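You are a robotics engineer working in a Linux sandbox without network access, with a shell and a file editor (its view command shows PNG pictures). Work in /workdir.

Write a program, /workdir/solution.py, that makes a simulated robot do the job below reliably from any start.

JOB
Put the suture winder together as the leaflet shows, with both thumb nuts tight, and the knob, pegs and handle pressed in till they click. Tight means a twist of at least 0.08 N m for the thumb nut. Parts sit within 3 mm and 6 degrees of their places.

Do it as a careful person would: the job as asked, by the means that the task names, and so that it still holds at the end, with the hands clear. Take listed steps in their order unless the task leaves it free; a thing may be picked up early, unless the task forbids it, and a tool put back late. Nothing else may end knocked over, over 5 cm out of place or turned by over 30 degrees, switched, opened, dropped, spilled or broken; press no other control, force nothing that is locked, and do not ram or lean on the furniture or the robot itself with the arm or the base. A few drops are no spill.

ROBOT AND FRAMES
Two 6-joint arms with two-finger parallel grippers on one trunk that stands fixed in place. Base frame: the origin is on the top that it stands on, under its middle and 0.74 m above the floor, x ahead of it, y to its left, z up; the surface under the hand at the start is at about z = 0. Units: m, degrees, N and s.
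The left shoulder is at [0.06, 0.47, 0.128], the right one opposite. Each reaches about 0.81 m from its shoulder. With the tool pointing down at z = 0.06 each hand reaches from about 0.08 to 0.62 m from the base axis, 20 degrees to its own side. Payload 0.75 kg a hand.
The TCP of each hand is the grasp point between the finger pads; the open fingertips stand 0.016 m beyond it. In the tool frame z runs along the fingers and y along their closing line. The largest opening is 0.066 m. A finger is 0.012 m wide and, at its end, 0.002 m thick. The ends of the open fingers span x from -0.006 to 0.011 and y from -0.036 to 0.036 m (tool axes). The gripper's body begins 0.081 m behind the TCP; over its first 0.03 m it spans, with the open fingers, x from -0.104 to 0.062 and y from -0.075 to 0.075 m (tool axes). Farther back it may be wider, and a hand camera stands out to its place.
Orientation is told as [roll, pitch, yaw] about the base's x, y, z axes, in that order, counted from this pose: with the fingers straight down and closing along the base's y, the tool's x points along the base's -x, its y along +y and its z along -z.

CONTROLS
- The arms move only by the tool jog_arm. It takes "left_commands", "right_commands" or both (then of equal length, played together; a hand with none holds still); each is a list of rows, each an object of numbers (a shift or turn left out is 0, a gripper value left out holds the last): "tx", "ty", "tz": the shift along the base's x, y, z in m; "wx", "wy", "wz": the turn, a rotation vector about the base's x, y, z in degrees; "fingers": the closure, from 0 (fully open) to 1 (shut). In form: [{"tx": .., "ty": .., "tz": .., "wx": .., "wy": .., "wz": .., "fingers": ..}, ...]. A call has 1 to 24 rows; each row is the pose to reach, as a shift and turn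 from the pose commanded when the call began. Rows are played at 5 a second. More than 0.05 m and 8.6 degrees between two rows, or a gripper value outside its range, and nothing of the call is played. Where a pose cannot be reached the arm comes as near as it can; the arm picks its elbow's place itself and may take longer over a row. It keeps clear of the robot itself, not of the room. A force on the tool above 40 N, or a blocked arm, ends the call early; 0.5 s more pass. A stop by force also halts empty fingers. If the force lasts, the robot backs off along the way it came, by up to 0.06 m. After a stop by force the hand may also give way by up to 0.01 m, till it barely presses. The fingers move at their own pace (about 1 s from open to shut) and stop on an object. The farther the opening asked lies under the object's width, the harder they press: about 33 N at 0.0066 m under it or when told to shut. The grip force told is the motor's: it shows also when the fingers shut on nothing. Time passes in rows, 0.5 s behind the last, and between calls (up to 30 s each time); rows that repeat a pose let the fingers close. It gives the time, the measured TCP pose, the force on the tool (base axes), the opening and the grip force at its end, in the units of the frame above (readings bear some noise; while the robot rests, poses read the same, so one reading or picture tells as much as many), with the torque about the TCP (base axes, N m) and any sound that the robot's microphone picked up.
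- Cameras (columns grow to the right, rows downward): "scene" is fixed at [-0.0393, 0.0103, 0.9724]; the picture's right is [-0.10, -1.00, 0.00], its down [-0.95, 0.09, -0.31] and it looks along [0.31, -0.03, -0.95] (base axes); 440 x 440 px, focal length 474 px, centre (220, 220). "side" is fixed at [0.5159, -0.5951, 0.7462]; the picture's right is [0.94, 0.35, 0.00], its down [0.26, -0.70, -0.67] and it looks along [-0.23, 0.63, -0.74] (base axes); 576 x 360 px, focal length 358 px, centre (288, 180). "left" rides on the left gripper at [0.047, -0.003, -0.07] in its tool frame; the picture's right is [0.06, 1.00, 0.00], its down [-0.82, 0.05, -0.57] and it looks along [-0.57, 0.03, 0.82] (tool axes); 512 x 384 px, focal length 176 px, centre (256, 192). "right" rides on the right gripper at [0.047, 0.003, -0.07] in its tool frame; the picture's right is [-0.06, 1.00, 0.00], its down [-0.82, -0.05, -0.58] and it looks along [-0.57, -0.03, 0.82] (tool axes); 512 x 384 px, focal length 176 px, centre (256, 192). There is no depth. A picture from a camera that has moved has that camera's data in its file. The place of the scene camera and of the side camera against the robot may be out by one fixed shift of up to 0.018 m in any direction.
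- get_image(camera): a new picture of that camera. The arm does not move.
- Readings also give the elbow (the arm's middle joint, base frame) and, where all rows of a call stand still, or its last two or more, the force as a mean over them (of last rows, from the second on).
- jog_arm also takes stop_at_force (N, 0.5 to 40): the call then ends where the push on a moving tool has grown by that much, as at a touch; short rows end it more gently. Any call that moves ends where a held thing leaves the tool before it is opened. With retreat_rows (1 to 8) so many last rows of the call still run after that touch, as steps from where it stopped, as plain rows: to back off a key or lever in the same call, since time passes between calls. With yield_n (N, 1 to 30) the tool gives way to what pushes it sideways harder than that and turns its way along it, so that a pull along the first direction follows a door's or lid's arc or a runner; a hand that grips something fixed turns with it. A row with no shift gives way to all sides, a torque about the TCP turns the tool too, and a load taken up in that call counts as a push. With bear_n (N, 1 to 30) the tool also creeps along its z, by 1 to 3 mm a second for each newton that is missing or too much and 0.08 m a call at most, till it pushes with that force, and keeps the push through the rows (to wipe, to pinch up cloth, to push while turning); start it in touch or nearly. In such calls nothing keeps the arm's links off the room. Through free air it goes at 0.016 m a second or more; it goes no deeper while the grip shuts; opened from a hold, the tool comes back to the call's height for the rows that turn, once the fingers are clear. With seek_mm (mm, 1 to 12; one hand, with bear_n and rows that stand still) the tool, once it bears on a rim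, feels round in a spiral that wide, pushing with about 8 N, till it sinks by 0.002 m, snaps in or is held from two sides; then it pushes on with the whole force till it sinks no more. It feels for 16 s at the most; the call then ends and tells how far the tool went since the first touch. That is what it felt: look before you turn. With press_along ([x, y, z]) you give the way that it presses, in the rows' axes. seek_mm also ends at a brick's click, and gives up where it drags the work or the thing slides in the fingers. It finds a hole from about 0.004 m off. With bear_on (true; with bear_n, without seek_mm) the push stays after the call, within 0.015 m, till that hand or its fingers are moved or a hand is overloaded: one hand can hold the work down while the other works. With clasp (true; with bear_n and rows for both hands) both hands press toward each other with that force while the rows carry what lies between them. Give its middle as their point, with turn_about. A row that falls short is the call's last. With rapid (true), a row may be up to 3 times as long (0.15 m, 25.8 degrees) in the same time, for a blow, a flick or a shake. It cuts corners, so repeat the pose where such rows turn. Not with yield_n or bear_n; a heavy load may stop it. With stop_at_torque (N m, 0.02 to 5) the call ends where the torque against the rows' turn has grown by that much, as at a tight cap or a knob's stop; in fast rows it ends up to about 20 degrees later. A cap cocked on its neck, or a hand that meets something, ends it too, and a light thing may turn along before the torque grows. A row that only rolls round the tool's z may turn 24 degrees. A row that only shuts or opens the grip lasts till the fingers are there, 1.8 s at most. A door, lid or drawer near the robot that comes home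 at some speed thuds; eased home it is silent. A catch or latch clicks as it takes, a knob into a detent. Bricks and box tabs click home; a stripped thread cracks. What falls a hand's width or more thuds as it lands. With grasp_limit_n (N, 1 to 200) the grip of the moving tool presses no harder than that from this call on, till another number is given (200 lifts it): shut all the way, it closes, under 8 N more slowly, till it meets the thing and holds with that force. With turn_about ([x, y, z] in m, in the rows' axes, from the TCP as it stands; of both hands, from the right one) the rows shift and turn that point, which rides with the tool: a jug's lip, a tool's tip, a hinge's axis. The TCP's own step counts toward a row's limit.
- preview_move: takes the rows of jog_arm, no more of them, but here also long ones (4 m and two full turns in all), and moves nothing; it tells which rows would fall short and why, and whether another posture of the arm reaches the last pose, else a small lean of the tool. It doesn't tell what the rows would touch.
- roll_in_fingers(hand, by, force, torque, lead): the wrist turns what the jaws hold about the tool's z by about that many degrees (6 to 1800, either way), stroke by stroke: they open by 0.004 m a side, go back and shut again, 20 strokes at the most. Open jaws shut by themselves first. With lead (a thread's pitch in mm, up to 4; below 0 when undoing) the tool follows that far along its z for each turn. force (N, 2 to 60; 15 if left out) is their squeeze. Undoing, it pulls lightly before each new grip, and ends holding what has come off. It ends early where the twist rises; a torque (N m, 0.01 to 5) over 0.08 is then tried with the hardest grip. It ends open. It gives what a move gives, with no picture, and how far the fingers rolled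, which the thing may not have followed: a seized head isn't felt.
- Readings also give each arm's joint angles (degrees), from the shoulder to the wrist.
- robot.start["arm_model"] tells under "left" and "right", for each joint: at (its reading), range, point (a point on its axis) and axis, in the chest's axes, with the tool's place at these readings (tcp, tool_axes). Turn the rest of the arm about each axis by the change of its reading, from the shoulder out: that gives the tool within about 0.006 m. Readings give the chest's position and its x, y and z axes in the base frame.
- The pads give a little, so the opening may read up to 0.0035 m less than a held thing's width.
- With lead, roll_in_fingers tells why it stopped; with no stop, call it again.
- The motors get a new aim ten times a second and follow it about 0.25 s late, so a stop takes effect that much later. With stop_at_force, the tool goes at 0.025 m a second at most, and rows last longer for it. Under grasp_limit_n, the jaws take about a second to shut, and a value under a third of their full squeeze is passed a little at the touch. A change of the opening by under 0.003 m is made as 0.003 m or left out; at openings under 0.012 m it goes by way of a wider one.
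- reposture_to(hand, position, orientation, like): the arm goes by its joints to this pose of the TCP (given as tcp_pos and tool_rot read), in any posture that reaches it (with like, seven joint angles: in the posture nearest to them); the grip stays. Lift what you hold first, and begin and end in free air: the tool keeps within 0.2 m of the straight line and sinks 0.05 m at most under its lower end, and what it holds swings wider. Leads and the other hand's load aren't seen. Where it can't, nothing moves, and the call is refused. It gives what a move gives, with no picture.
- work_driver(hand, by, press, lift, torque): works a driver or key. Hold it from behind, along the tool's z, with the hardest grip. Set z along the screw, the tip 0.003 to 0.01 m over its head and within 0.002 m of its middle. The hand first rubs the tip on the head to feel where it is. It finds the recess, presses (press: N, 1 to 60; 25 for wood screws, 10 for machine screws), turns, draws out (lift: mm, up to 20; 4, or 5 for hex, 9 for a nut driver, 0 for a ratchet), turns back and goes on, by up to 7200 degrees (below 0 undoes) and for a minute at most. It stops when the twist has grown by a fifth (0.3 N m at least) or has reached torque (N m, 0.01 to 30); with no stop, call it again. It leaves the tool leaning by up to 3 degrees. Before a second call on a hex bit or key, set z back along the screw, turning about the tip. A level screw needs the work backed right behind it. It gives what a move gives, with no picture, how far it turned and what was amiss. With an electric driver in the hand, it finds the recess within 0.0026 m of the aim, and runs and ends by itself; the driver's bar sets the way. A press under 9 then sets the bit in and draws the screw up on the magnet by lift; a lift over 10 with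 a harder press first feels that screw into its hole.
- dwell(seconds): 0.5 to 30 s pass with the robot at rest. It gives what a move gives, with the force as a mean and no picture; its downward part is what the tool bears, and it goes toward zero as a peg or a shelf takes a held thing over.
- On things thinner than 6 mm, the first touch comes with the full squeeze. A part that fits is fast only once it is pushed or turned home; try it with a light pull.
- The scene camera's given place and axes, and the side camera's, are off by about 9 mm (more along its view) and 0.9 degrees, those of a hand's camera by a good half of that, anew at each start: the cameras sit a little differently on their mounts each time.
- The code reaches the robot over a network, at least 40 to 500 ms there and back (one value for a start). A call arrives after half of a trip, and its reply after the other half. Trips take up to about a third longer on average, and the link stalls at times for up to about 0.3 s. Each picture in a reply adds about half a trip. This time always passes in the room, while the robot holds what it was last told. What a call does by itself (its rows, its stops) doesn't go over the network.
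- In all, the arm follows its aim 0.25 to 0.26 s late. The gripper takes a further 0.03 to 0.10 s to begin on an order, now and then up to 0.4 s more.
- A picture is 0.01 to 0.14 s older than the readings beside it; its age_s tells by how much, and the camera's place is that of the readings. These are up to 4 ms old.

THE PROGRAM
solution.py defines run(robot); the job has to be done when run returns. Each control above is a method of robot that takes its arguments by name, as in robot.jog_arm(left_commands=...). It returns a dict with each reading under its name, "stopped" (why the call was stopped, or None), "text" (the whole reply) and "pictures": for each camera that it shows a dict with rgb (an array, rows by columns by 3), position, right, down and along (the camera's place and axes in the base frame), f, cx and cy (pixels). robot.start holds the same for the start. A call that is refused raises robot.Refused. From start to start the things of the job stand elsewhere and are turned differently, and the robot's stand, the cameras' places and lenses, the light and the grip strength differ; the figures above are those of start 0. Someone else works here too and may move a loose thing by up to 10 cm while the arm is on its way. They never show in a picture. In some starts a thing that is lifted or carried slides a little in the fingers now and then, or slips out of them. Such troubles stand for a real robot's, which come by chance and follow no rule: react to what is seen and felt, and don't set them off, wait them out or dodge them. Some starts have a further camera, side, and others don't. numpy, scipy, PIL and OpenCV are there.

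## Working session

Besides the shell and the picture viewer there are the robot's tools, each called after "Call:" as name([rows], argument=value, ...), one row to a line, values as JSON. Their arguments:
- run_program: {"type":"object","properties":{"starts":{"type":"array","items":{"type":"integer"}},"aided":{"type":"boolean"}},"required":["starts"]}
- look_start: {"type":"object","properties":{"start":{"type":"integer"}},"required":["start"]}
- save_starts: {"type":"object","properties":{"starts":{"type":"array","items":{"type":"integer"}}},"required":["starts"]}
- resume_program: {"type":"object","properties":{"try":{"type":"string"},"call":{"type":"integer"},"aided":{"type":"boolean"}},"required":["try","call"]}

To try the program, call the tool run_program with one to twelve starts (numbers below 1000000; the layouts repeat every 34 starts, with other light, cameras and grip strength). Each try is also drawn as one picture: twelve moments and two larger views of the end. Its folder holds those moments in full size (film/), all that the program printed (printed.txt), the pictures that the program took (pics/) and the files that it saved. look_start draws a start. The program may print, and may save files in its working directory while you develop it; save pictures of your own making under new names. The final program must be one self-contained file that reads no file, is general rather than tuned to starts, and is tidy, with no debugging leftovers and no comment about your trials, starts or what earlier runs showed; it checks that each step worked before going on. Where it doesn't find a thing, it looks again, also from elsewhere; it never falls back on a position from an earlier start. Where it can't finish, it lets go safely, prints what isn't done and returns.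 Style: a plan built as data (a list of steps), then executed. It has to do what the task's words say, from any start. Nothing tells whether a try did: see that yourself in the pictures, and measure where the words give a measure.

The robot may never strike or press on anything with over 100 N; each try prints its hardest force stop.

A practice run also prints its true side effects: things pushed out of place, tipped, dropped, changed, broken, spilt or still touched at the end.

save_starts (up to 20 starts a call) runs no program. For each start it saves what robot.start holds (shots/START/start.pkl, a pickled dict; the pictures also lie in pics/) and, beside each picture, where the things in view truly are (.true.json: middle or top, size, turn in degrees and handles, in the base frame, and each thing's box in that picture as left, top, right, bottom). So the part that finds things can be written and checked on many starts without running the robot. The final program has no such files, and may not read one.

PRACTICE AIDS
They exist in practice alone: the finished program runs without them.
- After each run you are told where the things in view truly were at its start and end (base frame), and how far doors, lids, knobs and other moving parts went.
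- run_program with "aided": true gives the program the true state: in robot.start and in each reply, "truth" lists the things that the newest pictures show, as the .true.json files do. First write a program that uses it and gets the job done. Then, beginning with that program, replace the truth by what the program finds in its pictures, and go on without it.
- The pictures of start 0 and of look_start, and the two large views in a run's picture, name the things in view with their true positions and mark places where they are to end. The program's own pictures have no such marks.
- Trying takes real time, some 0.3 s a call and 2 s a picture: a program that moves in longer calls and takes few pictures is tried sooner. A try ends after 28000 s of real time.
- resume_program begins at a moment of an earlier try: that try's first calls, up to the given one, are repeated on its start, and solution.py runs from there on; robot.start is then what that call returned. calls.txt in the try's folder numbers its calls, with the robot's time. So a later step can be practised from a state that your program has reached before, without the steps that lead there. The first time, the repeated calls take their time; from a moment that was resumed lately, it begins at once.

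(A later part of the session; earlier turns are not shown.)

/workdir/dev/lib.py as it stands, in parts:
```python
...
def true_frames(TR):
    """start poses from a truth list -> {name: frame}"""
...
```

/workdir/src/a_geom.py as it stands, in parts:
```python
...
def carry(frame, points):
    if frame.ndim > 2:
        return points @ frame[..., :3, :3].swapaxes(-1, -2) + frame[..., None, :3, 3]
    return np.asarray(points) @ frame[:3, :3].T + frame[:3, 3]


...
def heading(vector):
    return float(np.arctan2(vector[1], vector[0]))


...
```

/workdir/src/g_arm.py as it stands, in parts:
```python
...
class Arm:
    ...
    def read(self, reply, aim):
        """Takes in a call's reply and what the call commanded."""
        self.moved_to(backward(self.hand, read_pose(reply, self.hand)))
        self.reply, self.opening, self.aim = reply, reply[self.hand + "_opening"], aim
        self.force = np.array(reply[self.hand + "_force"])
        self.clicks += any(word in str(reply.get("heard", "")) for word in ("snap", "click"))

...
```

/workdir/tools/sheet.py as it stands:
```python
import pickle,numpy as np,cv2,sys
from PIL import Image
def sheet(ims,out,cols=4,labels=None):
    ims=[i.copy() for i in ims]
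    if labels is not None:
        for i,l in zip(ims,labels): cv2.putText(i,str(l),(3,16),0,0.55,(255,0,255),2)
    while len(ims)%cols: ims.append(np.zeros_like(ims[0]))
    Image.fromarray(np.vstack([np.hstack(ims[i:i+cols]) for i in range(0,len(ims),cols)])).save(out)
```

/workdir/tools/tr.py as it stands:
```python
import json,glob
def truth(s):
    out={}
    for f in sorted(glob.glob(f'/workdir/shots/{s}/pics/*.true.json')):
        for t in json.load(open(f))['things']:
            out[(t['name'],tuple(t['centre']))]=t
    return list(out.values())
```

View /workdir/start0/pics/000_scene.png

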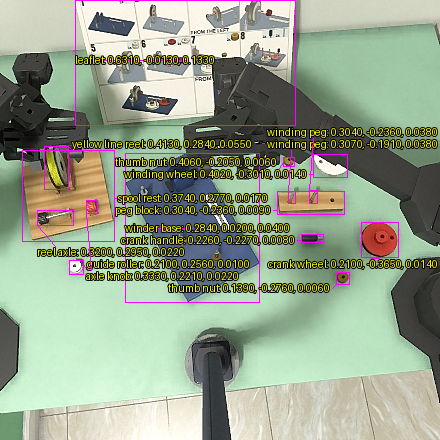

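View /workdir/runs/029_start10/film.png

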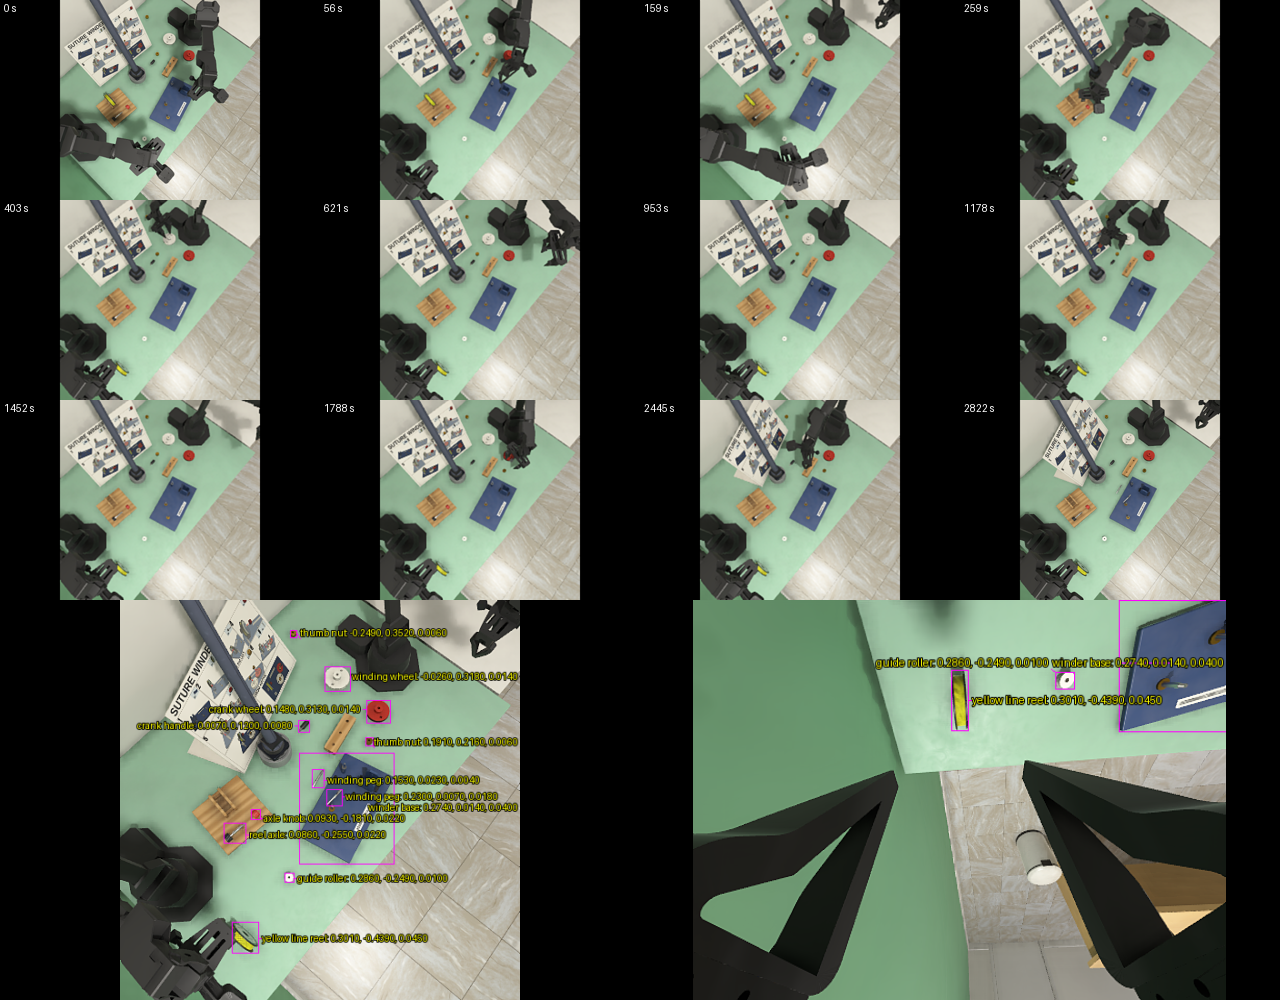

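```bash
cd /workdir; cat tmp/plan.py; python3 - <<'E'
exec(open('dev/lib.py').read())
for s in range(34):
    T=true_frames(truth(s))
    print(s,' '.join('%s(%d,%d,%d)'%(n[:2]+n.split()[-1][:1],*(carry(F,SHAPES[THINGS[n]].middle)[:2]/MM),heading(F[:3,0] if n!='handle' else F[:3,2])/DEG) for n,F in sorted(T.items()) if n not in('reel','axle','knob','first peg','second peg')))
E
```

```text
exec(open('/workdir/dev/lib.py').read());exec(open('/workdir/dev/harness.py').read())
SEAT={'reel':(at_mm(-98.5,25,60,ry(90*DEG)),(0,0,60)),'axle':(at_mm(-53.6,25,61,ry(-90*DEG)),(-60,0,0)),'knob':(at_mm(-68.5,25,61,ry(90*DEG)),(25,0,0)),
'roller':(at_mm(*POST,52),(0,0,35)),'winding wheel':(at_mm(*STUDS[0],18),(0,0,48)),'crank wheel':(at_mm(*STUDS[1],18),(0,0,48)),'first nut':(at_mm(*STUDS[0],46),(0,0,22)),'second nut':(at_mm(*STUDS[1],46),(0,0,22)),
'handle':(at_mm(STUDS[1][0]+26,STUDS[1][1],19.5),(0,0,25)),'first peg':(at_mm(STUDS[0][0]+29,STUDS[0][1],19),(0,0,25)),'second peg':(at_mm(STUDS[0][0]-29,STUDS[0][1],19),(0,0,25))}
for s in range(34):
    w=World(Proxy(Fake(s)));seed_truth(w,s);B=w.things['base'].frame();out=[];t0=time.time()
    for n,(F,aw) in SEAT.items():
        t=w.things[n];best=None;can=''
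        for a in w.arms.values():
            ob=w.obstacles(a,[t],alone=True);P=S=0
            for g in GRIPS[t.kind]:
                p=best_stance(a,g,t.frame(),None,ob,5*MM);q=best_stance(a,g,B@F,B[:3,:3]@np.array(aw)*MM,ob,2.5*MM)
                P|=bool(p);S|=bool(q)
                if p and q and (best is None or p.cost+q.cost<best[0]): best=(p.cost+q.cost,a.hand[0],np.arccos(-p.tool[2,2].clip(-1,1))/DEG,np.arccos(-q.tool[2,2].clip(-1,1))/DEG)
            can+='p'*P+'s'*S+'/'
        out.append('%s%.1f(%d,%d)'%(best[1],best[0],round(best[2]),round(best[3])) if best else '['+can+']')
        t.put(None,B@F,spread_of(1,1))
    print(s,round(heading(B[:3,0])/DEG),*out,'%.0fs'%(time.time()-t0),flush=True)
0 bab(283,20,-157) blb(304,-235,-93) crw(210,-365,-91) fin(139,-276,112) hah(226,-227,-99) lel(631,-13,-90) rer(374,277,-81) ror(210,256,73) sen(406,-204,65) wiw(402,-301,-75)
1 bab(350,6,-98) blb(333,-247,-107) crw(46,-157,-132) fin(174,-241,-93) hah(156,-147,-64) lel(583,7,-91) rer(370,368,-88) ror(217,171,59) sen(328,-405,-163) wiw(122,62,81)
2 bab(314,-3,-86) blb(407,-260,-92) crw(63,-120,-155) fin(129,-252,11) hah(218,-219,-23) lel(532,104,-91) rer(288,252,-87) ror(155,317,47) sen(581,-297,-111) wiw(374,-419,-110)
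3 bab(344,9,-85) blb(236,-231,-63) crw(497,-383,-14) fin(117,-277,-16) hah(386,-359,10) lel(633,-7,-89) rer(388,322,-94) ror(198,-123,66) sen(342,-224,110) wiw(453,-228,-114)
4 bab(406,-24,-101) blb(315,-312,-91) crw(183,-141,73) fin(193,-279,41) hah(246,-307,-139) lel(632,-15,-90) rer(394,320,-82) ror(211,-61,-115) sen(142,25,125) wiw(469,-319,48)
5 bab(255,-32,102) blb(444,-303,-70) crw(428,-440,-161) fin(157,-249,17) hah(268,-295,26) lel(632,-15,-90) rer(248,254,-72) ror(406,91,25) sen(572,-257,37) wiw(448,-40,-171)
6 bab(349,-18,-73) blb(356,-291,-98) crw(70,-234,-145) fin(517,-293,-159) hah(203,-278,-128) lel(611,-29,-90) rer(361,290,-105) ror(180,187,55) sen(461,-466,48) wiw(104,-22,-177)
7 bab(233,9,169) blb(377,-216,-79) crw(385,-425,135) fin(275,-210,160) hah(206,-279,-46) lel(611,-26,-95) rer(254,270,-70) ror(424,-24,-88) sen(286,-159,-104) wiw(563,-345,59)
8 bab(366,-32,-89) blb(226,-260,-102) crw(335,-283,-68) fin(148,-68,-96) hah(556,-413,60) lel(633,-68,-91) rer(347,243,-101) ror(494,-61,-45) sen(224,-106,72) wiw(441,-246,-90)
9 bab(310,21,-11) blb(255,-274,-105) crw(398,-405,94) fin(193,-170,-1) hah(32,-163,-151) lel(629,-20,-89) rer(394,306,-112) ror(112,85,49) sen(286,-131,35) wiw(396,-191,148)
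10 bab(274,14,-77) blb(110,173,101) crw(148,313,-32) fin(-10,191,-175) hah(7,124,94) rer(39,-224,84) ror(285,-249,-129) sen(-246,353,87) wiw(-22,322,101)
11 bab(268,50,9) blb(320,-343,-87) crw(208,-356,-108) fin(354,-157,78) hah(437,-96,141) lel(632,-15,-90) rer(355,291,-75) ror(285,-142,89) sen(157,-193,37) wiw(463,-262,-63)
12 bab(422,57,90) blb(329,-189,-89) crw(500,-339,76) fin(111,-160,-12) hah(273,2,64) lel(630,36,-89) rer(404,346,-100) ror(195,94,-179) sen(218,-157,162) wiw(455,-180,104)
13 bab(401,-34,-95) blb(320,-292,-86) crw(507,-448,87) fin(107,-248,133) hah(236,-142,156) lel(625,-2,-89) rer(246,240,-107) ror(202,-5,128) sen(423,-324,-100) wiw(501,-289,-165)
14 bab(282,-52,7) blb(312,-303,-90) crw(129,-267,12) fin(315,-191,-142) hah(190,-386,14) lel(620,-18,-90) rer(383,227,-114) ror(396,369,175) wiw(426,-246,-106)
15 bab(356,32,165) blb(341,-176,-115) crw(433,-361,97) fin(355,-423,173) hah(453,-225,-121) lel(632,-15,-90) rer(420,307,-86) ror(140,-29,-57) sen(123,-142,160) wiw(544,-322,-28)
16 bab(271,-15,-90) blb(222,-313,-70) crw(56,-322,-29) fin(388,-64,-44) hah(514,-352,39) lel(523,-18,-90) rer(319,275,-90) ror(171,261,95) sen(307,-273,8) wiw(70,-104,-175)
17 bab(263,-40,7) blb(260,-308,-93) crw(77,-253,20) fin(341,-293,-90) hah(537,-282,53) lel(582,-15,-90) rer(327,217,-86) ror(446,-38,171) sen(198,-234,-140) wiw(391,-204,-166)
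18 bab(403,19,-90) blb(329,-317,-106) crw(48,-129,-96) fin(318,-173,31) hah(455,-258,-17) lel(621,-35,-92) rer(398,309,-95) ror(259,-154,6) sen(406,-392,-11) wiw(540,-346,87)
19 bab(320,13,-104) blb(318,-269,-88) crw(401,-460,-119) fin(170,-253,-34) hah(632,-266,124) lel(600,-6,-80) rer(343,304,-103) ror(154,215,11) sen(160,-329,-109) wiw(432,-294,-7)
20 bab(222,-46,-160) blb(330,-314,-88) crw(545,-407,48) fin(194,-350,121) hah(548,-267,13) lel(625,-10,-88) rer(245,262,-74) ror(324,117,125) sen(410,-341,152) wiw(437,-251,-31)
21 bab(368,5,-93) blb(278,-237,-101) crw(392,-304,96) fin(193,120,113) hah(259,-422,-33) lel(575,7,-89) rer(323,285,-107) ror(105,58,71) sen(216,27,-87) wiw(140,-232,-41)
22 bab(349,-5,-82) blb(278,-288,-53) crw(518,-374,141) fin(463,-203,-100) hah(153,-165,-46) lel(631,27,-90) rer(379,321,-84) ror(117,148,5) sen(331,-430,-66) wiw(393,-246,179)
23 bab(408,19,86) blb(369,-336,-116) crw(582,-308,165) fin(323,-174,103) hah(223,-293,81) lel(634,-14,-90) rer(384,316,-92) ror(269,-53,-43) sen(166,-8,70) wiw(480,-237,-90)
24 bab(322,30,-95) blb(281,-285,-90) crw(90,-286,-100) fin(447,-19,-121) hah(251,-182,100) lel(582,35,-90) rer(365,343,-75) ror(187,91,10) sen(124,24,56) wiw(430,-292,-98)
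25 bab(232,14,91) blb(393,-206,-74) crw(382,-418,68) fin(357,31,155) hah(244,-305,-9) lel(632,34,-90) rer(421,270,-96) ror(297,394,-11) sen(451,-63,143) wiw(547,-250,-14)
26 bab(411,-48,86) blb(353,-286,-73) crw(442,-478,33) fin(429,-251,-91) hah(173,-35,37) lel(632,-15,-90) rer(389,315,-125) ror(234,-52,-63) sen(551,-266,-145) wiw(234,-202,154)
27 bab(358,-15,-90) blb(224,-233,-88) crw(509,-459,-126) fin(210,82,91) hah(413,-211,-137) lel(625,31,-92) rer(388,289,-119) ror(165,218,-25) sen(274,-358,-72) wiw(556,-252,-68)
28 bab(377,1,-87) blb(358,-294,-96) crw(619,-274,96) fin(274,-247,-117) hah(229,-280,109) lel(610,-2,-89) rer(394,262,-89) ror(271,186,-5) sen(307,-186,-49) wiw(179,-88,-22)
29 bab(271,-34,100) blb(301,-329,-86) crw(503,-427,-52) fin(408,-380,-67) hah(210,-309,-33) lel(632,-38,-90) rer(401,296,-118) ror(176,276,-39) sen(376,-282,52) wiw(453,-187,144)
30 bab(409,-27,-93) blb(399,-267,-104) crw(80,-272,-9) fin(231,62,139) hah(234,-282,-111) lel(635,-2,-90) rer(347,301,-119) ror(255,154,98) sen(330,-228,54) wiw(138,-88,-29)
31 bab(244,61,-179) blb(360,-251,-73) crw(568,-337,-89) fin(228,-433,-74) hah(238,-198,13) lel(602,-26,-86) rer(372,282,-84) ror(123,193,172) sen(229,-282,141) wiw(114,-192,-99)
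32 bab(358,-2,-94) blb(291,-274,-104) crw(194,-243,-167) fin(493,-181,-133) hah(494,-446,-124) lel(632,-15,-90) rer(388,266,-100) ror(254,196,73) sen(481,-275,7) wiw(160,-45,66)
33 bab(374,-18,-75) blb(303,-317,-77) crw(423,-342,-98) fin(501,-305,166) hah(559,-340,110) lel(630,-52,-89) rer(377,289,-73) ror(117,9,109) sen(150,-139,-7) wiw(430,-243,-90)
```

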